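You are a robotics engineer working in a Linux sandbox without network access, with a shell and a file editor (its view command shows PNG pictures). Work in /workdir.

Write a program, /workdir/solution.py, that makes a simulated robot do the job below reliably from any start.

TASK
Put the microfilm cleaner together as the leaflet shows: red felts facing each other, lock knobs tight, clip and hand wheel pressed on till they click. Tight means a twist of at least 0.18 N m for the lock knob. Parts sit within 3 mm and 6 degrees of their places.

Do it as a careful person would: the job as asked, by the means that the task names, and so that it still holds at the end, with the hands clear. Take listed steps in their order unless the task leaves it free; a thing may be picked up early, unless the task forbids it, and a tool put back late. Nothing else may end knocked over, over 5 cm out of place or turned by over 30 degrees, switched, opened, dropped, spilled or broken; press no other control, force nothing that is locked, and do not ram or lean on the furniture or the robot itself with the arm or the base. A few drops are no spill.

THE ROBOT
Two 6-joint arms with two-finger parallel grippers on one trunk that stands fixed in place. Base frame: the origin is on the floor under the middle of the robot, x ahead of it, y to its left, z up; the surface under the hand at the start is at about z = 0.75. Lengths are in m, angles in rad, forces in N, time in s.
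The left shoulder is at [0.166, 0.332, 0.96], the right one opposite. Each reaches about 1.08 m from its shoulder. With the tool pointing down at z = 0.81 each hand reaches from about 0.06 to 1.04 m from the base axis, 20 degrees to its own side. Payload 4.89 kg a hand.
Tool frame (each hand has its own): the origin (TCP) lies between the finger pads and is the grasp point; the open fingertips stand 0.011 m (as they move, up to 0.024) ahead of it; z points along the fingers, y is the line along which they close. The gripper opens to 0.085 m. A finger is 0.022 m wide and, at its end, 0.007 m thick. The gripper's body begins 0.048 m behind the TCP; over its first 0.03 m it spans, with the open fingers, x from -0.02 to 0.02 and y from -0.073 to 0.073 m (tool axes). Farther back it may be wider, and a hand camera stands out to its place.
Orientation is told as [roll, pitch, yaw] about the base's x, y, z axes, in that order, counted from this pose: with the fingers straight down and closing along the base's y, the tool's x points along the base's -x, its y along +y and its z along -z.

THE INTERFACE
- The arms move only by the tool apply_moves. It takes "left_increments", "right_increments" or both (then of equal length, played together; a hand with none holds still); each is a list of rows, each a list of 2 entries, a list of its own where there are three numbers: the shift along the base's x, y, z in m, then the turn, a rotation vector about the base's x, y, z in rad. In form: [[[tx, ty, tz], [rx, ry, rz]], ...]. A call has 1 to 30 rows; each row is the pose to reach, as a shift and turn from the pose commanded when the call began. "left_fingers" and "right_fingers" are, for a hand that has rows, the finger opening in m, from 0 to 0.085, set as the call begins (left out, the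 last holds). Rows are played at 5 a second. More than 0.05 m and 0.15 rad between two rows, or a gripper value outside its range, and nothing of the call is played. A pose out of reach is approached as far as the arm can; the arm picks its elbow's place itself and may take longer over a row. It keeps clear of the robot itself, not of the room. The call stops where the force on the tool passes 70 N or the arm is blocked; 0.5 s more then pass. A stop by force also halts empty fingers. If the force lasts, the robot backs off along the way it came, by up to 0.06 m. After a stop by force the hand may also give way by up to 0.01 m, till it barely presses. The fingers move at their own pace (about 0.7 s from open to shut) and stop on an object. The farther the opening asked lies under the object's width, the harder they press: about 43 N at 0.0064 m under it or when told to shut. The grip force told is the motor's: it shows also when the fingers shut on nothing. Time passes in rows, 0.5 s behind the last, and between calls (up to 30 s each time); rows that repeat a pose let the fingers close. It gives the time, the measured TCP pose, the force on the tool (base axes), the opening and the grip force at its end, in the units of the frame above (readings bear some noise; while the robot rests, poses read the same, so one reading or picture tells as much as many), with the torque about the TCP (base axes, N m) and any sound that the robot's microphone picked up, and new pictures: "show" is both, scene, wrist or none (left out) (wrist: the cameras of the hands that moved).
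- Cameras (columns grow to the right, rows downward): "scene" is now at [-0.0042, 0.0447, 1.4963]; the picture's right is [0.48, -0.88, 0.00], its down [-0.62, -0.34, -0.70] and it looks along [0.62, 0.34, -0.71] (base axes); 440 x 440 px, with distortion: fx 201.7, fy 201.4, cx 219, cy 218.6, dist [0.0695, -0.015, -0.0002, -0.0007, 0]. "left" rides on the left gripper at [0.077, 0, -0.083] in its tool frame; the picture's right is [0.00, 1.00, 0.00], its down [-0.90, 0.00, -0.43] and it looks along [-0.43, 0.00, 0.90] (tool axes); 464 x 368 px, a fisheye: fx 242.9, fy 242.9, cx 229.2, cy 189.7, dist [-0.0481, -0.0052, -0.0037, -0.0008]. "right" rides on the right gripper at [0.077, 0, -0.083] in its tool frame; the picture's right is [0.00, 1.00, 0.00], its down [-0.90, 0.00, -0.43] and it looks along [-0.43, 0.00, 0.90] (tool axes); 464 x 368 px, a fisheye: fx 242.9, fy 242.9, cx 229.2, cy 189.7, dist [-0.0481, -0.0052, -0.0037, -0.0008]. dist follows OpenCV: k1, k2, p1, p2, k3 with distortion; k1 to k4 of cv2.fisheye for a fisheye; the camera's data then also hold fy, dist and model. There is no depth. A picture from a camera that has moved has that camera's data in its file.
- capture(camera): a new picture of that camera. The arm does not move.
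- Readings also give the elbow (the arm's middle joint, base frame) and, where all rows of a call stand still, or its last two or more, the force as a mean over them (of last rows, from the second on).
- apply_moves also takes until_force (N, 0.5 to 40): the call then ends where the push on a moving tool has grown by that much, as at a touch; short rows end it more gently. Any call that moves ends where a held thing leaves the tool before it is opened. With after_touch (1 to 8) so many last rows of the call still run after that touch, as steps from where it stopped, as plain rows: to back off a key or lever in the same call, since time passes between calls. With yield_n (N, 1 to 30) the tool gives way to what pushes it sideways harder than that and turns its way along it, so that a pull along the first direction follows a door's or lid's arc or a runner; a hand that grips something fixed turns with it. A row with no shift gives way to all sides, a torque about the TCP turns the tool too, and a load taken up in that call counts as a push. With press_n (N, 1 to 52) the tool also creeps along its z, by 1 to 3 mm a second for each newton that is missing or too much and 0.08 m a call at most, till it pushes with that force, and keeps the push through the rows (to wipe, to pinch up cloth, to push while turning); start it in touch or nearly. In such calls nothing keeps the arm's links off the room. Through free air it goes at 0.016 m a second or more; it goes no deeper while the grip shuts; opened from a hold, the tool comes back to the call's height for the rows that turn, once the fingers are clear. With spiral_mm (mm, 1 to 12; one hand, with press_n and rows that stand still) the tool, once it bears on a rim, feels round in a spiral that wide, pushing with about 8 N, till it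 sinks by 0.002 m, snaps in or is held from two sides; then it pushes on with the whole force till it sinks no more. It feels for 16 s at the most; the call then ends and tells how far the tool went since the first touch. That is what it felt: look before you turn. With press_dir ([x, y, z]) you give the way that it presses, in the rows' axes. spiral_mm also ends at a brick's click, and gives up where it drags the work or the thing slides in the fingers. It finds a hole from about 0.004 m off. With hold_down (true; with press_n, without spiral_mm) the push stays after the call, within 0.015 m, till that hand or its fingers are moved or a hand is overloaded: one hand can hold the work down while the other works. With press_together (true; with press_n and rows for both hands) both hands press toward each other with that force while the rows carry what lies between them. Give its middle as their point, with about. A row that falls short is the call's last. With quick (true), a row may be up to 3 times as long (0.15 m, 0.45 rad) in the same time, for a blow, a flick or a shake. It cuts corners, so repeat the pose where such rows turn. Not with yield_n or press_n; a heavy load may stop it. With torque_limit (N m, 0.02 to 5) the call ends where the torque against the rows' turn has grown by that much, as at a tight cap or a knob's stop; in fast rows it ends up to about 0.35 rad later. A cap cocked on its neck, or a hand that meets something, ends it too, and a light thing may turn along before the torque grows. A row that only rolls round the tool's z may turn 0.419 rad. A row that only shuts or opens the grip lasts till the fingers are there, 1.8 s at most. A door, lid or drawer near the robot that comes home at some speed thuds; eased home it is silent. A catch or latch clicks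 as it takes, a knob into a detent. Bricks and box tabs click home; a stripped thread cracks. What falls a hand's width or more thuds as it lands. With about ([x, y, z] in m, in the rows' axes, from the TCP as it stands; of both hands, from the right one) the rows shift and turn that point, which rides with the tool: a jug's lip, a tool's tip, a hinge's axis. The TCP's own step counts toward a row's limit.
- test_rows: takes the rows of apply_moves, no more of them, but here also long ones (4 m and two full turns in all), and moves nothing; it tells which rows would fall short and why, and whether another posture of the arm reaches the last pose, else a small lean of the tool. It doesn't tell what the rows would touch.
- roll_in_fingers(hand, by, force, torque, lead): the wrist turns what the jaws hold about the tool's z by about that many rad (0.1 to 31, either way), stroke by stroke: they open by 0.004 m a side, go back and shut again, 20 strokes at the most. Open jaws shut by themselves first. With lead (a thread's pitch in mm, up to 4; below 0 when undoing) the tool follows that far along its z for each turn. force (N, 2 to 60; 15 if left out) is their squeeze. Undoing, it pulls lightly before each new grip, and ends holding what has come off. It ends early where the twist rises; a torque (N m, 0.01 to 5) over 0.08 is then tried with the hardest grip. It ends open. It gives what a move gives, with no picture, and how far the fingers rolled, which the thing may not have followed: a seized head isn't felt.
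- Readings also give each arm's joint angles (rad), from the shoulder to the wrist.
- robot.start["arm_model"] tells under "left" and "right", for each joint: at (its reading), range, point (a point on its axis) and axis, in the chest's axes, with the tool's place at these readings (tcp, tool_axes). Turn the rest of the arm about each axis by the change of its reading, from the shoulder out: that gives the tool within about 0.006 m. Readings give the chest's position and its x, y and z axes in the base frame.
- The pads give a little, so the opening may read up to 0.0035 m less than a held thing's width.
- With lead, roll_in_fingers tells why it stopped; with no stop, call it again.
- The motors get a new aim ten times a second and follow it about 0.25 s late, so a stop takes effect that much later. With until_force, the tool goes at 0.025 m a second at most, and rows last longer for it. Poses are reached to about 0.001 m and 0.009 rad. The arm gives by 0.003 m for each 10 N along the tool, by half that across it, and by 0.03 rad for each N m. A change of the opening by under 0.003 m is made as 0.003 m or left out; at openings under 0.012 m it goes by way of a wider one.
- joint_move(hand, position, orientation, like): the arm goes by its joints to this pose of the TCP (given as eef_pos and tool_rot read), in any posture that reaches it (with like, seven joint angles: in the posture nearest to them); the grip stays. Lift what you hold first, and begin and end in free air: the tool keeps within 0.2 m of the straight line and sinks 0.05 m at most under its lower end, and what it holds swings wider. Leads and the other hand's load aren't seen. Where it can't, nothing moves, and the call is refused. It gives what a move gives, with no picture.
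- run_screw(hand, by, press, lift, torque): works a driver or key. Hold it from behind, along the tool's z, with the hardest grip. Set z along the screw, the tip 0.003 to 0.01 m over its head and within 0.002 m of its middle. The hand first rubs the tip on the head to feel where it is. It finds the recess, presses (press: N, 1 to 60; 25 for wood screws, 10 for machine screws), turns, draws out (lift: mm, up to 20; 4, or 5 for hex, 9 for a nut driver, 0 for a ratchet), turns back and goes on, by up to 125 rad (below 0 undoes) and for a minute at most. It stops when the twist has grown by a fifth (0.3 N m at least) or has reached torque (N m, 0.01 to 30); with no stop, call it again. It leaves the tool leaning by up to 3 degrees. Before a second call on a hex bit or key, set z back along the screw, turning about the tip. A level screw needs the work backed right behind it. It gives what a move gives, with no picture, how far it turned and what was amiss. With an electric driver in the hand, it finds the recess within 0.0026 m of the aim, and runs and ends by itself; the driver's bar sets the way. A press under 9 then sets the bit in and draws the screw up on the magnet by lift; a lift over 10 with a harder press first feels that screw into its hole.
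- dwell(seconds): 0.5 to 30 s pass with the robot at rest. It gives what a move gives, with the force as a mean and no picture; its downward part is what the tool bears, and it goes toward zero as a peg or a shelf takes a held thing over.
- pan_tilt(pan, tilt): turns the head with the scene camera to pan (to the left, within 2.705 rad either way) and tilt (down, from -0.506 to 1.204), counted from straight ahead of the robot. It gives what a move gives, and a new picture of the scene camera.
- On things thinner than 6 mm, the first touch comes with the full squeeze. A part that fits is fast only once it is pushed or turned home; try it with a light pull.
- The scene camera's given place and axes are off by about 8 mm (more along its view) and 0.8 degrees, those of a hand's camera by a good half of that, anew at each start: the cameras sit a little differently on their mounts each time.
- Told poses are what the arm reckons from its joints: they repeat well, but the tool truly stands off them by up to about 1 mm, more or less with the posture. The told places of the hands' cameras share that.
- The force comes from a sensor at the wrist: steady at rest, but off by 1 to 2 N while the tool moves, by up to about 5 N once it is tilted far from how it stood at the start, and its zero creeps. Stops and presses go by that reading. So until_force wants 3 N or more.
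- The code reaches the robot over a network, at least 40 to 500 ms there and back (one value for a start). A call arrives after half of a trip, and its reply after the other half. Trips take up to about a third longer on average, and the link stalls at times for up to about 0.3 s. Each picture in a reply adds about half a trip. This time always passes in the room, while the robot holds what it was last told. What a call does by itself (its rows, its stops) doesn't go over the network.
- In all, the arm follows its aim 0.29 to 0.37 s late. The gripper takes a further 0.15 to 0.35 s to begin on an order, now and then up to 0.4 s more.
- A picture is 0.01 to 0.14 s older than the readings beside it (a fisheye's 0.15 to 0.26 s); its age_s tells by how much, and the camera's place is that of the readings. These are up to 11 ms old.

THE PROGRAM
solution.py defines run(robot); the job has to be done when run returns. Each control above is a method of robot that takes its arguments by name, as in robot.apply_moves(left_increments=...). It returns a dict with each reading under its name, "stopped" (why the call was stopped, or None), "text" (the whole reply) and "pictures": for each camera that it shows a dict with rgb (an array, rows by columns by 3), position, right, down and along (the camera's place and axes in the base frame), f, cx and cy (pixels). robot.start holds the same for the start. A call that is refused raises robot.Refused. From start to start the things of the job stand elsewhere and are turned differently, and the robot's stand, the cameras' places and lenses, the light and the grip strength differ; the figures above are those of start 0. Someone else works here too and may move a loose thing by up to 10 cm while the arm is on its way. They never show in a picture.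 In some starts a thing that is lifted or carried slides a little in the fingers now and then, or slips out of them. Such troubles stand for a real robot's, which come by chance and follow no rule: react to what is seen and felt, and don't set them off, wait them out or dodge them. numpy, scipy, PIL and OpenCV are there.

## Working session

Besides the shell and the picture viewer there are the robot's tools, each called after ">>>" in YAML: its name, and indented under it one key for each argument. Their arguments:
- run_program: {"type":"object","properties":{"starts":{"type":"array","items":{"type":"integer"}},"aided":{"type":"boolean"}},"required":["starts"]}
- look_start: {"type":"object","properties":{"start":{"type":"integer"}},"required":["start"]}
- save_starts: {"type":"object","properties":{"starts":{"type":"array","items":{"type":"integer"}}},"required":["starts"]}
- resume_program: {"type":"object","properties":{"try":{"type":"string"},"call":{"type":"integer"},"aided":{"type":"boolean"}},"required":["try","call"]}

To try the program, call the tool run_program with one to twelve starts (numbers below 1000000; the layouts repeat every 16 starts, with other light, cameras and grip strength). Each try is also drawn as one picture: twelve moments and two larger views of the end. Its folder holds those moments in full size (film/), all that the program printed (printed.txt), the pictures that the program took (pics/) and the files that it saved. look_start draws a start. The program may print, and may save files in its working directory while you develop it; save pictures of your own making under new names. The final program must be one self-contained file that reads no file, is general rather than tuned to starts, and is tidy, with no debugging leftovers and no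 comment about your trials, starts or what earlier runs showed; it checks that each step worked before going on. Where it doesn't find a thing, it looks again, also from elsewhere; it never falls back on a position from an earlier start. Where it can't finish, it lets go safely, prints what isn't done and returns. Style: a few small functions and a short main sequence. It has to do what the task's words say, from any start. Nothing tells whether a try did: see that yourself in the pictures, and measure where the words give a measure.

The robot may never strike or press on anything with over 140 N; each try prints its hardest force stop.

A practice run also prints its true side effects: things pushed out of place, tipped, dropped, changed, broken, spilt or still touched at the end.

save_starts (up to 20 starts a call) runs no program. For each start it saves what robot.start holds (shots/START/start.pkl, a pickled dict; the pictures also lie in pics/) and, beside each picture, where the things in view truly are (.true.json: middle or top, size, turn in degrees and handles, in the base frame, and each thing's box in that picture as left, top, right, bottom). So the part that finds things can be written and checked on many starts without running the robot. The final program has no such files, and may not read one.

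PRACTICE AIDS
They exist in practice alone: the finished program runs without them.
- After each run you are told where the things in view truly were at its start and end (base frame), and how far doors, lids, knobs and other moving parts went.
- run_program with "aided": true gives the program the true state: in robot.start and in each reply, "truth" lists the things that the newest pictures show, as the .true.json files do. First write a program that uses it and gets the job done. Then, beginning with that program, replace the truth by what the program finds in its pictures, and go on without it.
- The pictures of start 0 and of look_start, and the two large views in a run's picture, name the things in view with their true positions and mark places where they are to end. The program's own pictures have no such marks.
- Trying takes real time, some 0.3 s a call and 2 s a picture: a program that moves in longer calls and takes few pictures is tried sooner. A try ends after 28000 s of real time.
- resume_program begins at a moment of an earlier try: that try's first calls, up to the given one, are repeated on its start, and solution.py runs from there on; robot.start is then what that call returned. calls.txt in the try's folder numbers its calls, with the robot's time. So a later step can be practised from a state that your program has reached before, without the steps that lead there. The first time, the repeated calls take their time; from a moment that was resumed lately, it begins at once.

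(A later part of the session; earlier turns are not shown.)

```bash
cd /workdir; cat src/f_find.py; cat src/e_fit.py
```

```text
# ---------------------------------------------------------------- finding parts

# each material in shade and in light, and how far its tint may stray from that line
COLOURS = {
    'table': ((52, 37, 31), (112, 90, 80), 0.035), 'deck': ((70, 92, 86), (150, 172, 164), 0.04),
    'grey': ((66, 63, 57), (245, 244, 239), 0.057), 'dark': ((26, 24, 24), (24, 9, 5), 0.12),
    'yellow': ((123, 92, 16), (245, 237, 155), 0.08), 'brass': ((105, 89, 57), (240, 230, 185), 0.055),
    'orange': ((150, 80, 30), (252, 195, 129), 0.09), 'red': ((90, 12, 10), (201, 140, 138), 0.09),
    'blue': ((8, 32, 80), (135, 182, 237), 0.14),
}
LARGEST_FIRST = ['film platter', 'hand wheel', 'empty core', 'pad clip', 'dust roller', 'lock knob', 'film roll',
                 'felt pad block', 'guide roller']


def tint(rgb):
    return np.log(np.float32(rgb) + 8) @ np.float32([[1, 0, 0.067], [-1, 1, 0.067], [0, -1, 0.067]])


@lru_cache(8)
def colour_votes(view):
    """For each material and pixel, from -1 (it is another) to 1 (it is this one)."""
    tints, costs = tint(blur(view.balanced, 0.7)), []
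    for shade, light, width in COLOURS.values():
        offset, line = tints - tint(shade), tint(light) - tint(shade)
        offset -= (offset @ line / (line @ line)).clip(0, 1)[..., None] * line
        costs.append(1.25 * np.log1p((offset ** 2).sum(-1) / width ** 2) + np.log(width))
    best, second = np.sort(costs, 0)[:2]
    floors = np.array([-0.1 if name == 'dark' else -1 for name in COLOURS])[:, None, None]
    return (np.where(costs == best, second, best) - costs).clip(floors, 1).astype(np.float32) * view.clear


def table_top(bench, view, deck=DECK):
    """One at the pixels that show the table and what stands on it, but for the leaflet and these solids of the deck."""
    mask, width = np.zeros_like(view.clear), (inverse(bench.deck) @ bench.divider)[0, 3] / MM + 400
    view.paint(mask, bench.divider, [box(width, 1360, -31, -30, x=-width / 2)], 1)
    view.paint(mask, bench.leaflet, [box(297, 420, -1, 0, x=148.5)])
    view.paint(mask, bench.leaflet @ inverse(LEAFLET_SLOPE), [box(220, 420, -1, 0, x=110)])
    view.paint(mask, bench.deck, deck)
    return mask


def look(bench):
    view = bench.hand.look()
    view.table = view.clear * table_top(bench, view)
    return view


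def evidence(bench, view, deck=DECK, known=()):
    """The view's colour votes, wiped off the table and on these solids of the deck.

    Where a known part shows, only votes for other colours than its own are kept: something may stand before it.
    """
    votes = colour_votes(view) * cv2.erode(table_top(bench, view, deck), np.ones((5, 5)))
    for part in [*bench.fitted, *known]:
        for s in part.kind.solids:
            mask = np.zeros_like(view.clear)
            view.paint(mask, part.T, [s], 1)
            covered = cv2.dilate(mask, np.ones((5, 5))) > 0
            votes[:, covered] = votes[:, covered].clip(0) * [[name != s.colour] for name in COLOURS]
    return votes


@lru_cache(None)
def surface(name):
    """Points spread over a part's outside: their places, normals, areas and materials.

    What lies off its middle, and so tells which way it faces, counts threefold.
    """
    kind, rows = KINDS[name], []
    for s in kind.solids:
        (a, b, c), colour = s.half * (1.7 if s.centre[0] > 5 * MM else 1), list(COLOURS).index(s.colour)
        counts = np.clip(s.half / (2.5 * MM), [4, 4, 1], [10, 10, 5]).round()
        xs, ys, zs = ((np.arange(n) + 0.5) / n * 2 - 1 for n in counts)
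        rows += [(s.centre + s.half * [x, y, end], [0, 0, end], 4 * a * b / len(xs) / len(ys), colour)
                 for x, y, end in product(xs, ys, (-1, 1)) if not s.round or np.hypot(x, y) < 0.97]
        rows += [(p, normal, (PI * a / 4 if s.round else abs(normal @ [b, a, 0])) * c / len(zs), colour)
                 for z in zs for p, normal in zip(*rim(s, s.centre[2] + z * s.half[2], 16))]
    points, normals, areas, colours = (np.array(column) for column in zip(*rows))
    outside = (distance(kind.solids, points + normals * 0.3 * MM) > 0) & (distance(kind.holes, points) > 0.1 * MM)
    return points[outside], normals[outside], areas[outside], colours[outside]


def colour_areas(name, poses, views, votes):
    """For each pose and point of the part's outside, the area that shows: in its own colour, or negative if not."""
    points, normals, areas, colours = surface(name)
    axes = poses[:, :3, :3].transpose(0, 2, 1)
    points, normals, shown = points @ axes + poses[:, None, :3, 3], normals @ axes, 0
    for view, vote in zip(views, votes):
        facing = (normals * unit(view.place - points)).sum(-1).clip(0) * areas
        pixels = view.project(points).round().astype(int).clip(0, np.array(vote.shape[:0:-1]) - 1)
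        shown = shown + facing * vote[colours, pixels[..., 1], pixels[..., 0]] / len(views)
    return shown


def colour_share(part, views):
    """From -1 to 1, how well the views show the part's colours; a small patch of another colour counts much."""
    votes = [colour_votes(view) for view in views]
    seen = [np.broadcast_to(view.clear, vote.shape) for view, vote in zip(views, votes)]
    own, whole = (np.bincount(surface(part.name)[3], colour_areas(part.name, part.T[None], views, images)[0])
                  for images in (votes, seen))
    weights = whole ** 0.3
    return weights @ (own / (whole + 1e-9)) / (weights.sum() + 1e-9)


def hot_spots(bench, part, views, votes, heights):
    """The places where most of the part's colours show in all the views, the clearest first."""
    spots = apply(bench.deck, grid(np.arange(-0.4, 0.4, 0.006), np.arange(-0.68, 0.68, 0.006), heights - DECK_HEIGHT))
    spots = spots[unit(views[0].place - spots)[:, 2] > 0.65]
    colours, size = np.unique(surface(part.name)[3]), min(part.radius, 0.025)
    heat = np.mean([sample(blur(vote[colours].max(0).clip(0), 120 * size / (view.place[2] - TABLE_Z)),
                           view.project(spots)) for view, vote in zip(views, votes)], 0)
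    for _ in range(5):
        if heat.max() > 0.15:
            spot = spots[heat.argmax()]
            heat[np.linalg.norm((spots - spot)[:, :2], axis=1) < part.radius + 0.02] = 0
            yield spot


def attitudes(kind, tumbled):
    """Ways in which a part may stand, or with tumbled also lie."""
    spins = np.arange(0, 2 * PI / kind.symmetry, PI / 4) if kind.symmetry else [0]
    tips = np.arange(1, 4 if kind.reversible else 7) * PI / 6 if tumbled else []
    return np.array([pose(yaw=spin + turn) for spin in spins for turn in (0, PI / 8)]
                    + [pose(yaw=turn, pitch=tip) @ pose(yaw=spin)
                       for tip, spin, turn in product(tips, spins, np.arange(0, 2 * PI, PI / 6))])


def place_by_colour(part, spot, views, votes, tumbled):
    """Poses near the spot in which the part's colours fill the views, the best first, and the area that this shows."""
    def area(poses):
        return colour_areas(part.name, poses @ to_foot, views, votes).sum(1)

    def best_of_each(groups):
        nearness = sum(1 / ((view.place - groups[..., :3, 3]) ** 2).sum(-1) for view in views)
        scores = np.array([area(poses) for poses in groups]) * nearness
        order = np.argsort(-scores.max(1))[:40]
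        return groups[order, scores.argmax(1)[order]]

    chance, to_foot = np.random.default_rng(0), pose(z=-part.height / 2)
    steps = np.linspace(-1, 1, 3 if tumbled else 5) * max(0.6 * part.radius, 0.012)
    best = best_of_each(pose(*(spot + grid(steps, steps)).T) @ attitudes(part.kind, tumbled)[:, None])
    spread = np.array([6 * MM, 6 * MM, 6 * MM * tumbled, 0.3, 0.15 * tumbled, 0.15 * tumbled])
    for scale in np.geomspace(1, 0.2, 9 if tumbled else 4):
        nudges = chance.normal(size=(6, len(best), 13)) * spread[:, None, None] * scale * (np.arange(13) > 0)
        best = best_of_each(pose(*nudges[:3]) @ best[:, None] @ pose(0, 0, 0, *nudges[3:]))
    return best @ to_foot, area(best[:1])[0]


def place_by_edges(part, T, view):
    """The pose level with T and near it at which the part's edges lie on the picture's."""
    slope = np.hypot(*np.gradient(blur(np.sqrt(view.rgb + 10), 1), axis=(0, 1))).max(2)
    points = edge_points(view, part.kind, T)[0]
    return best_match(view, slope * view.clear, points, np.ones(len(points)), [T], min(part.radius, 0.03), 2 * MM)[1]


def in_sight(part, view):
    return view.blocked(apply(part.T, part.hull)).mean() < 0.25


def sunk(bench, part):
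    """How deep the part would lie in the table or the deck."""
    hull = apply(part.T, part.hull)
    return max(TABLE_Z - hull[:, 2].min(), -distance(DECK[:1], apply(inverse(bench.deck), hull)).min())


def best_fit(name, starts, views, spread):
    """The part that fits the views best from one of these poses, and the share of its edges that match."""
    fits = [fit(Part(name, T), views, spread) for T in starts]
    T, match = max(fits, key=lambda f: 2 * f[1] + colour_share(Part(name, f[0]), views))
    return Part(name, T, views=views), match


def shows_well(part, match):
    share = colour_share(part, part.views)
    return match > 0.5 and (match + share > 0.9 or match > 0.68 and share > 0.1)


def sightings(bench, name, views, votes, tumbled=False):
    """The parts of this name that the views show; the votes that a clear one accounts for are wiped."""
    model, whole = Part(name, np.eye(4)), surface(name)[2].sum()
    heights = np.arange(0.012, 0.08, 0.014) if tumbled else np.array([model.height / 2])
    for spot in hot_spots(bench, model, views, votes, heights):
        (first, *others), area = place_by_colour(model, spot, views, votes, tumbled)
        if area < whole * (0.012 if name == 'film roll' else 0.06):
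            continue
        starts = [T @ pose(yaw=turn) for T in (first, place_by_edges(model, first, views[0]))
                  for turn in ((0, 0.5, 1) if name == 'film platter' else (0,))]
        part, match = best_fit(name, starts + others, views, FREE if tumbled else ON_TABLE)
        part.score = match ** 4 * max(area, 0.1 * whole) / np.linalg.norm(views[0].place - part.T[:3, 3]) ** 3
        for view, vote in zip(views, votes) if match > 0.62 else ():
            mask = np.ones_like(view.clear)
            view.paint(mask, part.T, part.kind.solids)
            vote *= cv2.erode(mask, np.ones((3, 3)))
        likely = shows_well(part, match) and sunk(bench, part) < 0.008 if tumbled else match > 0.5
        if likely and sum(in_sight(part, view) for view in views) > len(views) / 2:
            yield part


def gone(part, view):
    return in_sight(part, view) and colour_share(part, [view]) < 0 and fit(part, [view], ON_TABLE)[1] < 0.4


def observe(bench, view):
    """Brings the list of loose parts up to date with the view; returns those that it shows afresh."""
    votes = [evidence(bench, view)]
    bench.loose = [part for part in bench.loose if not gone(part, view)]
    for name in LARGEST_FIRST:
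        for part in sightings(bench, name, [view], votes):
            rivals = [other for other in bench.loose if other.overlaps(part)]
            if all(other.score < part.score for other in rivals):
                bench.loose = [other for other in bench.loose if other not in rivals] + [part]
    return [part for part in bench.loose if view in part.views]


def unhidden(bench, part, view):
    """The view without the pixels at which the parts of other steps stand before this part."""
    view, reach = copy(view), np.linalg.norm(view.place - part.middle())
    view.clear = view.clear.copy()
    for other in bench.trail.values():
        if other.step is not part.step and np.linalg.norm(view.place - other.middle()) < reach - 0.005:
            view.paint(view.clear, other.T, other.kind.solids)
    return view


def find_in_place(bench, step, views):
    """The step's part if the views show it on its pin or in its slot, however it is turned there."""
    least = 0.33 if bench.hand.fast else 0.48       # a part that was felt to be fast need not show so well
    seat, best, top = bench.deck @ step.seat, None, 3 * least
    model = Part(step.name, seat, step=step)
    views = [unhidden(bench, model, view) for view in views if in_sight(model, view)]
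    heights, spread = ({0, step.rest}, ON_PIN) if len(views) > 1 else ({0}, ON_TABLE)
    yaws = np.arange(0, 2 * PI, PI / 12) if step.name == 'hand wheel' else [0]
    for z, yaw in product(heights, yaws) if views else ():
        T, match = fit(Part(step.name, seat @ pose(z=z, yaw=yaw)), views, spread)
        part = Part(step.name, T, step=step)
        score = 2 * match + colour_share(part, views)
        if match > least and score > top and apart(T, seat) < step.rest + 0.004:
            best, top, part.views = part, score, views
    return best


def settle(part, last):
    """Tidies the measured pose of a part that may have fallen; its top lies as before, or away from where it was."""
    T, lead = part.T, last.T[:2, 2] + (part.middle() - last.middle())[:2]
    if part.kind.reversible and (T[2, 2] if abs(T[2, 2]) > 0.5 else T[:2, 2] @ lead) < 0:
        T = part.flipped(T)
    if tilt_of(T) < 0.1:
        T = pose(*T[:3, 3], yaw_of(T))
    elif not part.kind.symmetry:
        T = T @ pose(yaw=np.arctan2(T[2, 1], T[2, 0]))
    for level in (TABLE_Z, TABLE_Z + DECK_HEIGHT):
        if apart(T, part.resting(T, level)) < 2.5 * MM:
            T = part.resting(T, level)
    part.T = T


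def check_bore(knob):
    """Turns a knob's measured pose end for end if its dark bore shows at the wrong end."""
    middle, ring, vote = grid(*[np.linspace(-3, 3, 5) * MM] * 2), outline(disc(18, 0, 0), 1, 12), 0
    for view, (end, sign) in product(knob.views, ((knob.T @ pose(roll=PI), -1), (knob.T @ pose(z=knob.height), 1))):
        if end[:3, 2] @ unit(view.place - end[:3, 3]) > 0.4 and not view.blocked(apply(end, ring)).any():
            inner, outer = (sample(view.rgb[..., 0], view.project(apply(end, points))) for points in (middle, ring))
            vote += sign * (0.65 - inner.min() / (np.median(outer) + 1))
    if vote > 0:
        knob.T = fit(Part(knob.name, knob.flipped(knob.T)), knob.views, ON_PIN)[0]


def still_there(part, views):
    """Whether several views show the part as it was last seen; refines its pose."""
    seen, match = best_fit(part.name, [part.T], views, ON_TABLE)
    if not shows_well(seen, match):
        return False
    part.T, part.views = seen.T, seen.views
    return True


def observe_closely(bench, step, views):
    """The loose parts for the step that several views of a spot show, however they lie."""
    last = bench.trail.get(step.words)
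    near = [part for part in bench.loose if part is not last and sum(in_sight(part, view) for view in views) > 1]
    sure, fresh = [part for part in near if still_there(part, views)], []
    votes = [evidence(bench, view, DECK[1:], sure) for view in views]
    for part in sorted(sightings(bench, step.name, views, votes, True), key=lambda part: -part.score):
        if all(np.linalg.norm(part.middle() - other.middle()) > min(part.radius, 0.03) for other in sure + fresh):
            settle(part, last or part)
            fresh.append(part)
    kept = [part for part in bench.loose if part in sure or part is not last and not any(map(part.overlaps, fresh))]
    bench.loose = kept + fresh
    return [part for part in sure + fresh if part.name == step.name]


# ---------------------------------------------------------------- measuring a part

def edge_points(view, kind, T):
    """Points on the edges that a part at T shows the camera, and their directions, in its own frame."""
    eye, up = apply(inverse(T), view.place), np.array([0, 0, 1.0])
    points, along = [], []
    for s, end in product(kind.solids + kind.holes, (-1, 1)):
        p, normal = rim(s, s.centre[2] + end * s.half[2], 48 if s.half[0] > 0.01 else 20)
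        side, cap = ((eye - p) * normal).sum(1) > 0, end * (eye[2] - p[:, 2]) > 0
        shown = cap if s.colour is None or s.half[2] < 0.6 * MM else (side != cap) | (cap & (s.half[2] > 4 * MM))
        points.append(p[shown])
        along.append(np.cross(up, normal[shown]))
    for s in kind.solids:
        x, y = (eye - s.centre)[:2]
        if s.round:
            a = np.arctan2(y, x) + np.array([-1, 1]) * np.arccos(min(1, s.half[0] / np.hypot(x, y)))
            corners = np.c_[np.cos(a), np.sin(a)][:2 * (np.hypot(x, y) > 2 * s.half[0])]
        else:
            corners = [c for c in product((-1, 1), repeat=2) if np.any(np.multiply(c, (x, y)) > s.half[:2])]
        for corner, z in product(corners, np.linspace(-0.7, 0.7, int(s.half[2] / (3 * MM)))):
            points.append([s.centre + s.half * [*corner, z]])
            along.append([up])
    points, along = np.vstack(points), np.vstack(along)
    sight = points + np.arange(1, 60, 2)[:, None, None] * MM * unit(eye - points)
    seen = (distance(kind.solids, sight).min(0) > -0.3 * MM) & ~view.blocked(apply(T, points))
    return points[seen], along[seen]


def edge_marks(view, kind, T, reach):
    """The picture's edges next to the part's: points of the part, their pixels, normals and weights."""
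    points, along = edge_points(view, kind, T)
    pixels, normal, offsets, values = profiles(view, view.rgb, apply(T, points), along @ T[:3, :3].T, reach + 2)
    slope = np.linalg.norm(gaussian_filter1d(values, 2.5, axis=1, order=1), axis=2)[:, 4:-4]
    slope *= 2 / np.sqrt(values.mean((1, 2)) + 10)[:, None]
    shift, height = peaks(slope / (1 + (offsets[4:-4] / (2 * reach + 2)) ** 2), offsets[4:-4])
    return points, pixels + normal * shift[:, None], normal, np.clip(height / 0.6 - 0.4, 0, 1)


def fit(part, views, spread, axes=np.eye(4), reaches=(4, 4, 2.5, 2.5, 1.5, 1.5)):
    """The part's pose that best lays its edges on the pictures', and the share of them that match.

    spread says how far it may be off in x, y, z, yaw, pitch and roll, counted in the given axes.
    """
    pivot = axes.copy()
    pivot[:3, 3] = part.middle()
    local, x = inverse(pivot) @ part.T, np.zeros(6)

    def placed(x):
        return pivot @ pose(*x * spread) @ local

    def misses(x):
        T = placed(x)
        return np.concatenate([((view.project(apply(T, points)) - pixels) * normal).sum(1)
                               for view, (points, pixels, normal, _) in zip(views, marks)])

    for reach in reaches:
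        marks = [edge_marks(view, part.kind, placed(x), reach) for view in views]
        weight = np.concatenate([m[3] for m in marks])
        if len(weight) < 10:
            return part.T, 0.0
        miss, change = misses(x), np.zeros(6)
        slopes = np.stack([misses(x + d) - miss for d in np.eye(6) * 0.01], 1) / 0.01
        for _ in range(4):
            w = weight / (1 + ((miss + slopes @ change) / (0.35 * reach)) ** 2)
            change = -np.linalg.solve(slopes.T * w @ slopes + np.eye(6), slopes.T @ (w * miss) + x)
        x = x + change
    return placed(x), float(np.mean((np.abs(misses(x)) < 1) & (weight > 0.2)))


ON_TABLE = np.array([0.01, 0.01, 0.0003, 0.3, 0, 0])
FREE = np.array([0.01, 0.01, 0.01, 0.3, 0.3, 0.3])
ON_PIN = np.array([0.01, 0.01, 0.003, 0.3, 0, 0])
IN_HAND = np.array([0.0007, 0.0005, 0.001, 0.005, 0.015, 0.005])
```

```bash
cd /workdir; cat src/c_view.py src/d_deck.py; cat dev/rec.py dev/drop.py dev/mk.py dev/sub.py; ls runs | tail -20
```

```text
# ---------------------------------------------------------------- pictures

class View:
    """A picture of the hand's fisheye camera; mount corrects the camera's told place and axes."""

    def __init__(self, picture, mount, hand, opening):
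        self.rgb = picture['rgb'].astype(np.float32)
        self.focal = np.array([picture['f'], picture['fy']])
        self.centre = np.array([picture['cx'], picture['cy']])
        self.bend = np.r_[np.asarray(picture['dist'])[::-1], 1]
        u, _, v = np.linalg.svd(np.array([picture['right'], picture['down'], picture['along']]).T)
        self.told = np.array(picture['position']), u @ v
        self.hand = hand
        self.clear = self.table = self.remount(mount).open_view(opening)

    def remount(self, mount):
        place, axes = self.told
        self.place, self.axes = place + axes @ mount[:3], axes @ Rotation.from_rotvec(mount[3:]).as_matrix()
        return self

    def project(self, points):
        q = (points - self.place) @ self.axes
        side = np.hypot(q[..., :1], q[..., 1:2]) + 1e-12
        angle = np.arctan2(side, q[..., 2:]).clip(0, 1.3)
        return q[..., :2] * (angle * np.polyval(self.bend, angle ** 2) / side) * self.focal + self.centre

    def paint(self, mask, T, solids, value=0):
        """Fills the mask where the solids show."""
        for s in solids:
            low, high = (self.project(apply(T, outline(s, end, 48))).round().astype(np.int32) for end in (-1, 1))
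            for polygon in (low, high, *np.stack([low, high, np.roll(high, 1, 0), np.roll(low, 1, 0)], 1)):
                cv2.fillPoly(mask, [polygon], value)

    def open_view(self, opening):
        """One at the pixels that show the room, zero at the rim and where the hand itself shows."""
        w, tip = opening / 2 / MM, -tip_depth(opening) / MM
        hand = [box(56, 50, 60, 80)]
        for side in (-1, 1):
            hand += [box(23, 9, tip - 1, tip + 38, y=side * (w + 3.7)),
                     box(24, 14, tip + 20, tip + 40, y=side * (w + 12)),
                     box(40, 34, tip + 44, 80, y=side * (w + 10)),
                     box(26, 50 - w / 2, tip + 55, 85, y=side * (w / 4 + 50))]
        mask = np.zeros(self.rgb.shape[:2], np.float32)
        cv2.circle(mask, self.centre.astype(int).tolist(), int(0.92 * self.focal[0]), 1, -1)
        self.paint(mask, self.hand, hand)
        return np.pad(mask[3:-3, 3:-3], 3)

    def blocked(self, points):
        return sample(self.clear, self.project(points)) < 0.99

    @cached_property
    def balanced(self):
        """The picture with the table in its usual brown; a colour cast is weaker in the highlights."""
        r, g, _ = self.rgb.transpose(2, 0, 1)
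        brown = (r > 1.05 * g) & (r < 1.9 * g) & (g > 15) & (g < 130)
        pixels = self.rgb[brown & ((self.table if self.table[brown].sum() > 2000 else self.clear) > 0)]
        gains = np.float32([85, 64, 55]) / np.median(pixels, 0) if len(pixels) else np.ones(3, np.float32)
        return self.rgb * (gains / np.sqrt(gains[1])) ** (1 - 0.65 * (self.rgb / 255) ** 2)


def sample(image, pixels):
    """The image's values at these pixels; zero outside it."""
    flat = pixels.reshape(-1, 2).astype(np.float32)
    rows = np.resize(flat, (len(flat) // 1024 + 1, 1024, 2))
    values = cv2.remap(image, rows, None, cv2.INTER_LINEAR)
    return values.reshape(-1, *image.shape[2:])[:len(flat)].reshape(pixels.shape[:-1] + image.shape[2:])


def blur(image, width):
    return cv2.GaussianBlur(image, (0, 0), width)


# ---------------------------------------------------------------- finding the deck

def spot_deck(view):
    """The deck's rough pose (up to a half turn) from its teal top, and how well it shows."""
    cell = 0.005
    spots = grid(0.1 + cell * np.arange(220), -0.6 + cell * np.arange(360), [TABLE_Z + DECK_HEIGHT])
    r, g, b = sample(blur(view.balanced, 1), view.project(spots)).T
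    teal = (g + b - 2 * r) / (r + g + b + 30)
    vote = (np.clip(teal / 0.08, -1, 1) * (r + g + b > 90)).astype(np.float32).reshape(220, 360)
    offsets = grid(*[np.arange(-44, 45) * cell] * 2).reshape(89, 89, 3)
    best = (0, None)
    for yaw in np.radians(np.arange(-90, 90, 3)):
        edge = distance(DECK[:1], apply(pose(z=-0.015, yaw=-yaw), offsets))
        kernel = ((edge < 0) - 1.0 * ((edge >= 0) & (edge < 0.025))) / (edge < 0).sum()
        score = cv2.filter2D(vote, -1, kernel.astype(np.float32), borderType=cv2.BORDER_CONSTANT)
        if score.max() > best[0]:
            best = score.max(), pose(*spots[score.argmax()], yaw)
    return best


def path_points():
    """Points along the film path that is printed on the deck, with its direction there."""
    points, along = [], []
    for a, b in zip(FILM_PATH, FILM_PATH[1:]):
        length = np.linalg.norm(b - a)
        for s in np.arange(3 * MM, length - 2 * MM, 3 * MM):
            points.append([*a + (b - a) * s / length, 0])
            along.append([*(b - a) / length, 0])
    return np.array(points), np.array(along)


def best_match(view, image, points, weights, poses, reach, step):
    """The score and the pose, shifted on a level grid, at which the points gather most from the image."""
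    shifts = grid(*[np.arange(-reach, reach + step / 2, step)] * 2)[:, None]
    scores = np.array([sample(image, view.project(apply(T, points) + shifts)) @ weights for T in poses])
    i, j = np.unravel_index(scores.argmax(), scores.shape)
    return scores[i, j], pose(*shifts[j, 0]) @ poses[i]


def path_match(view, poses):
    """The deck pose near one of these at which the printed path lies on thin bright lines."""
    lines = cv2.morphologyEx(blur(view.rgb[..., 0], 0.7), cv2.MORPH_TOPHAT, np.ones((5, 5)))
    points = path_points()[0][::2]
    return best_match(view, lines.clip(0, 25), points, np.ones(len(points)), poses, 20 * MM, MM)[1]


def profiles(view, image, points, along, reach):
    """Picture values across a line at its points: pixels, normals, offsets and the values."""
    pixels = view.project(points)
    tangent = unit(view.project(points + 0.1 * MM * along) - pixels)
    normal = tangent[:, ::-1] * [1, -1]
    offsets = np.arange(-reach, reach + 0.1, 0.25)
    spots = (pixels[:, None, None] + normal[:, None, None] * offsets[:, None, None]
             + tangent[:, None, None] * np.array([[-1], [0], [1]]))
    return pixels, normal, offsets, sample(image, spots).mean(2)


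def peaks(response, offsets):
    """Place and height of each row's highest peak; the height is zero if it lies at an end."""
    at = response.argmax(1)
    i = at.clip(1, len(offsets) - 2)
    a, b, c = (response[np.arange(len(i)), i + k] for k in (-1, 0, 1))
    return offsets[i] + 0.125 * ((c - a) / (2 * b - a - c + 1e-9)).clip(-1, 1), b * (at == i)


def path_marks(view, deck, reach):
    """Where the printed path shows in the picture: points of the deck, their pixels and normals."""
    points, along = path_points()
    pixels, normal, offsets, values = profiles(view, view.rgb[..., 0], apply(deck, points),
                                               along @ deck[:3, :3].T, reach + 2.5)
    values = gaussian_filter1d(values, 2.5, axis=1)
    left, middle, right = values[:, :-20], values[:, 10:-10], values[:, 20:]
    shift, height = peaks(middle - (left + right) / 2, offsets[10:-10])
    good = (height > 6) & ((middle - np.maximum(left, right)).max(1) > 0.7 * height)
    return points[good], (pixels + normal * shift[:, None])[good], normal[good]


def calibrate(views, deck):
    """Fits the camera's mount and the deck's pose to the printed path in all views."""
    guesses = [path_match(view, [deck]) for view in views]
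    x = np.zeros(10)

    def misses(x):
        T = deck @ pose(*x[6:])
        return np.concatenate([((view.remount(x[:6]).project(apply(T, points)) - pixels) * normal).sum(1)
                               for view, (points, pixels, normal) in zip(views, marks)] + [x[:6] * 20, x[8:9] * 2000])

    for reach in (4, 3, 2, 1.5):
        marks = [path_marks(view, T, reach) for view, T in zip(views, guesses)]
        x = least_squares(misses, x, loss='soft_l1', f_scale=0.15, x_scale=MM).x
        left = np.abs(misses(x))
        guesses = [deck @ pose(*x[6:])] * len(views)
    return x[:6], guesses[0], (left < 0.4).sum() / (len(views) * len(path_points()[0]))


def find_leaflet(view, deck):
    """The pose of the leaflet's sloping face, from its bright outline."""
    foot, side = np.linspace(-0.2, 0.2, 21), np.linspace(0.01, 0.15, 10)
    border = np.vstack([grid([0], foot), grid(side, [-0.21]), grid(side, [0.21])])
    inward = np.repeat([(1, 0, 0), (0, 1, 0), (0, -1, 0)], [len(foot), len(side), len(side)], 0)
    weights, T = np.repeat([1, -1], len(border)), deck @ pose(0.13, 0, -DECK_HEIGHT) @ LEAFLET_SLOPE
    for reach, step, turn in ((0.08, 5 * MM, 0.03), (0.005, MM, 0.006)):
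        points = np.vstack([border + inward * (step + MM), border - inward * (step + MM)])
        poses = [turned(T, T, k * turn) for k in range(-5, 6)]
        T = best_match(view, np.log(view.rgb[..., 1] + 20), points, weights, poses, reach, step)[1]
    return T


def find_divider(views, deck):
    """The pose of the wall behind the deck, from where the brown table top ends."""
    depths = np.arange(0.3, 0.6, 2 * MM)
    spots = apply(deck, grid(depths, np.r_[-0.55:-0.26:0.01, 0.26:0.55:0.01], [-DECK_HEIGHT]))
    drop = 0
    for view in views:
        r, g, _ = sample(view.balanced, view.project(spots)).T
        brown = np.where(view.blocked(spots), np.nan, np.clip((r - g) / (r + g + 20), 0, 0.15)).reshape(len(depths), -1)
        drop = drop + np.nansum(brown[:-4] - brown[4:], 1)
    return deck @ pose(depths[np.argmax(drop) + 2])


# ---------------------------------------------------------------- DEV recorder
import pickle as _pickle, time as _time, traceback as _tb, sys as _sys
REC = []
class Recorder:
    def __init__(s, robot):
        s._r = robot; s.start = robot.start; s.Refused = robot.Refused; s.last = robot.start; s.truth = robot.start.get('truth', []); s.n = 0
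    def __getattr__(s, name):
        f = getattr(s._r, name)
        def call(**kw):
            s.n += 1
            o = f(**kw)
            if name == 'capture':
                s.truth = o.get('truth', []); fr = _sys._getframe(2); fr = fr.f_back if fr.f_code.co_name == 'look' else fr; b = BENCH[0]
                REC.append(dict(tag=fr.f_code.co_name, pic=o['pictures'][kw['camera']], truth=s.truth, call=s.n,
                                loose=[(p.name, p.T.copy(), p.score) for p in b.loose], fitted=[(p.name, p.T.copy()) for p in b.fitted],
                                trail={k: (p.name, p.T.copy(), p.grasp) for k, p in b.trail.items()}, done=[p.step.words for p in b.fitted], load=b.load and (b.load.name, b.load.T.copy(), b.load.grasp),
                                state={k: v for k, v in s.last.items() if k.startswith('left') or k == 'clock'}))
            elif name != 'test_rows':
                s.last = o
                if o.get('heard'): _log('   [heard]', o['clock'], o['heard'])
                F = np.linalg.norm(o['left_force'])
                if F > 30: _log('   [force]', o['clock'], o['left_force'], _sys._getframe(3).f_code.co_name, _sys._getframe(4).f_code.co_name)
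            return o
        return call
BENCH = [None]; ROB = [None]
_out = open('log.txt', 'w'); _print = print
def _log(*a): _print(' '.join(map(str, a)).replace('np.float64', '').replace('np.', '').replace('array', ''), file=_out, flush=True)
def print(*a):
    r = ROB[0]; b = BENCH[0]
    s = ' '.join(map(str, a)).replace('the arm was stopped in', '').replace('(left hand)', '')
    _log('!!', s, 'call', r.n, 't', r.last['clock'], _uv(r.last['left_eef_pos']))
    if 'put together' not in s: _print(s[:200 if 'Not done' in s else 70])
def _uv(p): return np.round(apply(inverse(BENCH[0].deck), p) * 1e3) if BENCH[0].deck is not None else ''
def _true(part):
    ts = [t for t in ROB[0].truth if t['name'] == part.name]
    if not ts: return ''
    t = min(ts, key=lambda t: np.linalg.norm(part.middle() - t['centre'])); n = part.kind.symmetry
    H = BENCH[0].hand.measured(); dy = np.radians(t['yaw'] + 90 * part.name.startswith('felt')) - yaw_of(part.T)
    return f" | true {np.round(H[:3,:3].T @ (t['centre'] - part.middle()) / MM, 1)} tilt {t['tilt']}/{np.degrees(tilt_of(part.T)):.0f}" + (f" dyaw {np.degrees(wrap(dy * n) / n):.1f}" if n else '')
_FIT = [0] * 4
def _wrap(name, after):
    f = globals()[name]
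    def g(*a, **k):
        before = BENCH[0].load.grasp.copy() if BENCH[0] and BENCH[0].load else None
        try: o = f(*a, **k)
        except Trouble:
            if name in ('measure', 'check_load'): _log('   ', name, 'failed, match', _FIT[::-1], '#', len(REC) - 1, _true(a[0] if name == 'measure' else a[0].load))
            raise
        after(o, before, *a); return o
    globals()[name] = g
def _slide(before, b):
    D = b.load.grasp; G = inverse(before) @ D
    return '' if np.allclose(before, D) else f"SLID {np.round(apply(inverse(D), [0,0,0]) * 1e3 - apply(inverse(before), [0,0,0]) * 1e3, 1)} rot {np.round(np.degrees(Rotation.from_matrix(G[:3,:3]).as_rotvec()), 1)}"
_wrap('fit', lambda o, _, *a: (_FIT.insert(0, round(o[1], 2)), _FIT.pop()))
_wrap('inspect', lambda o, _, b, step, spot: _log(f"{step.words} t {b.hand.reply['clock']} call {ROB[0].n} #{len(REC) - 1} spot {_uv(spot)} ->", o and (f"{_uv(o.middle())} views {len(o.views)}" + _true(o)), 'loose', len(b.loose)))
_wrap('measure', lambda o, _, p, v: _log('    measure', round(_FIT[0], 2), _true(p)))
_wrap('check_load', lambda o, before, b: _log('    load', _FIT[::-1], f'#{len(REC) - 1}', _slide(before, b), _true(b.load)))
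_wrap('lower', lambda o, _, b, seat, step: _log('    lower', o, np.round((b.hand.measured() - seat @ b.load.grasp)[:3, 3] / MM - [0, 0, step.rest / MM], 1), 'call', ROB[0].n))
_wrap('twist', lambda o, _, h, ax: _log('    twist', o, h.reply['left_ft_torque'], round(h.roll(h.aim), 2)))
_wrap('find_in_place', lambda o, _, b, s, v: _log('    in place', s.words, len(v), o and (at_seat(b, o), round(colour_share(o, o.views), 2), round(fit(o, o.views, ON_TABLE)[1], 2), _true(o)), f'#{len(REC) - 1}'))
_wrap('ferry_plan', lambda o, _, b, p, s: _log('    ferry', p.name, o and (round(tilt_of(p.T @ o[0]), 2), round(tilt_of(o[1] @ o[0]), 2), _uv(o[1][:3, 3]))))
_wrap('calibrate', lambda o, _, *a: _log('calibrated', np.round(o[0] * 1e3, 1), round(o[2], 2)))
_Bench = Bench
def Bench(hand):
    BENCH[0] = _Bench(hand); return BENCH[0]
_run = run
def run(robot):
    r = ROB[0] = Recorder(robot); t0 = _time.process_time()
    try:
        _run(r)
    except Exception:
        _log(_tb.format_exc()); _print(_tb.format_exc()[-400:])
    b = BENCH[0]; _log('END clock', r.last['clock'], 'cpu', round(_time.process_time() - t0, 1))
    _pickle.dump(dict(rec=REC, extra=dict(mount=b.hand.mount, deck=b.deck, leaflet=b.leaflet, divider=b.divider)), open('rec.pkl', 'wb'))


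# ---------------------------------------------------------------- DEV: lets go of carried parts
_follow = Hand.follow; _DROPPED = Counter(); _RNG = [None]; DROP_P = 0.55
def _dropping(self, corners, opening=None):
    b = BENCH[0]
    if _RNG[0] is None: _RNG[0] = np.random.default_rng(int(ROB[0].start['pictures']['left']['rgb'].sum()) + SEED)
    if b.load and _sys._getframe(1).f_code.co_name == 'travel' and len(corners) > 5:
        w = b.steps_left()[0].words; _DROPPED[w] += 1
        if _DROPPED[w] == 1 and _RNG[0].random() < DROP_P:
            k = int(len(corners) * _RNG[0].random() ** 0.8)
            _follow(self, corners[:k + 1])
            self.play(corners[k + 1:k + 4] or [self.aim] * 3, b.load.width + 0.005)
            self.grip(0); self.earlier = corners[min(k + 1, len(corners) - 1)]
            _log('   DROP', w, _uv(self.aim[:3, 3]))
            raise Trouble('drop')
    return _follow(self, corners, opening)
Hand.follow = _dropping
_say = print
def print(*a):
    s = ' '.join(map(str, a))
    if 'Stopped' in s or 'put together' in s: _say(s[:90])
    else: _log('!!', s[:90], 'call', ROB[0].n, 't', ROB[0].last['clock'], _uv(ROB[0].last['left_eef_pos']))
"""python3 dev/mk.py RUN CALL exp.py : solution.py that takes up RUN's state at CALL and runs exp(bench)"""
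from d import *
import base64
run,call,exp=sys.argv[1],int(sys.argv[2]),sys.argv[3]
R=rec(run); r=[x for x in R['rec'] if x['call']<=call][-1]
s=int(run.split('start')[1]); st=pickle.load(open(f'shots/{s%16}/start.pkl','rb'))
R['extra'].pop('gains',0); S=dict(R['extra'],loose=r['loose'],fitted=r['fitted'],trail=r.get('trail',{}),load=r.get('load'),arm=st['arm_model'])
def L(x): return x.tolist() if isinstance(x,(np.ndarray,np.generic)) else {k:L(v) for k,v in x.items()} if isinstance(x,dict) else [L(v) for v in x] if isinstance(x,(list,tuple)) else x
code=''.join(open(f).read() for f in sorted(glob.glob('src/*.py')))+open('dev/rec.py').read()+f"\nS={L(S)!r}\n"+'''
def _run(robot):
    robot.start = dict(robot.start); robot.start.setdefault('arm_model', S['arm']); robot.start.setdefault('chest position', [0, 0, 0.96])
    if 'left_eef_pos' not in robot.start: robot.start.update(robot.dwell(seconds=0.5))
    robot.last = robot.start
    b = Bench(Hand(robot)); A = np.array
    b.hand.mount, b.deck, b.leaflet, b.divider = A(S['mount']), A(S['deck']), A(S['leaflet']), A(S['divider'])
    b.loose = [Part(n, A(T), s) for n, T, s in S['loose']]; b.fitted = [Part(n, A(T)) for n, T in S['fitted']]
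    for p, k in zip(b.fitted, STEPS): p.step = k
    for k, (n, T, G) in S['trail'].items():
        p = min([p for p in b.loose if p.name == n and apart(p.T, A(T)) < 0.001] or [Part(n, A(T))], key=lambda p: apart(p.T, A(T)))
        b.trail[k] = p; p.step = [s for s in STEPS if s.words == k][0]
        if G is not None: p.grasp = A(G); p.width = jaw_width(p, p.grasp)
        if S['load'] and p.step is b.steps_left()[0]: b.load = p
    exp(b)
def tell(b, name, what=''):
    b.hand.look(); h = b.hand.reply
    _log(what, [(np.round(apply(inverse(b.deck), t['centre']) * 1e3, 1).tolist(), t['yaw'], t['tilt']) for t in ROB[0].truth if t['name'] == name], 'hand', _uv(h['left_eef_pos']), h['left_force'], h['left_ft_torque'], h['left_opening'], 'call', ROB[0].n)
'''+open(exp).read()
open('solution.py','w').write(code)
def sub(f,a,b):
    f='/workdir/src/'+[x for x in __import__('os').listdir('/workdir/src') if x.startswith(f)][0]
    s=open(f).read(); assert s.count(a)==1,(f,s.count(a),a); open(f,'w').write(s.replace(a,b))
def cut(f,a,b,new):
    f='/workdir/src/'+[x for x in __import__('os').listdir('/workdir/src') if x.startswith(f)][0]
    s=open(f).read(); i=s.index(a); j=s.index(b,i) if b else len(s); open(f,'w').write(s[:i]+new+s[j:])
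026_start208
026_start209
026_start210
026_start211
027_start202
027_start203
027_start204
027_start205
028_start164
028_start165
028_start166
028_start167
028_start168
028_start169
028_start170
028_start171
028_start172
028_start173
028_start174
028_start175
```

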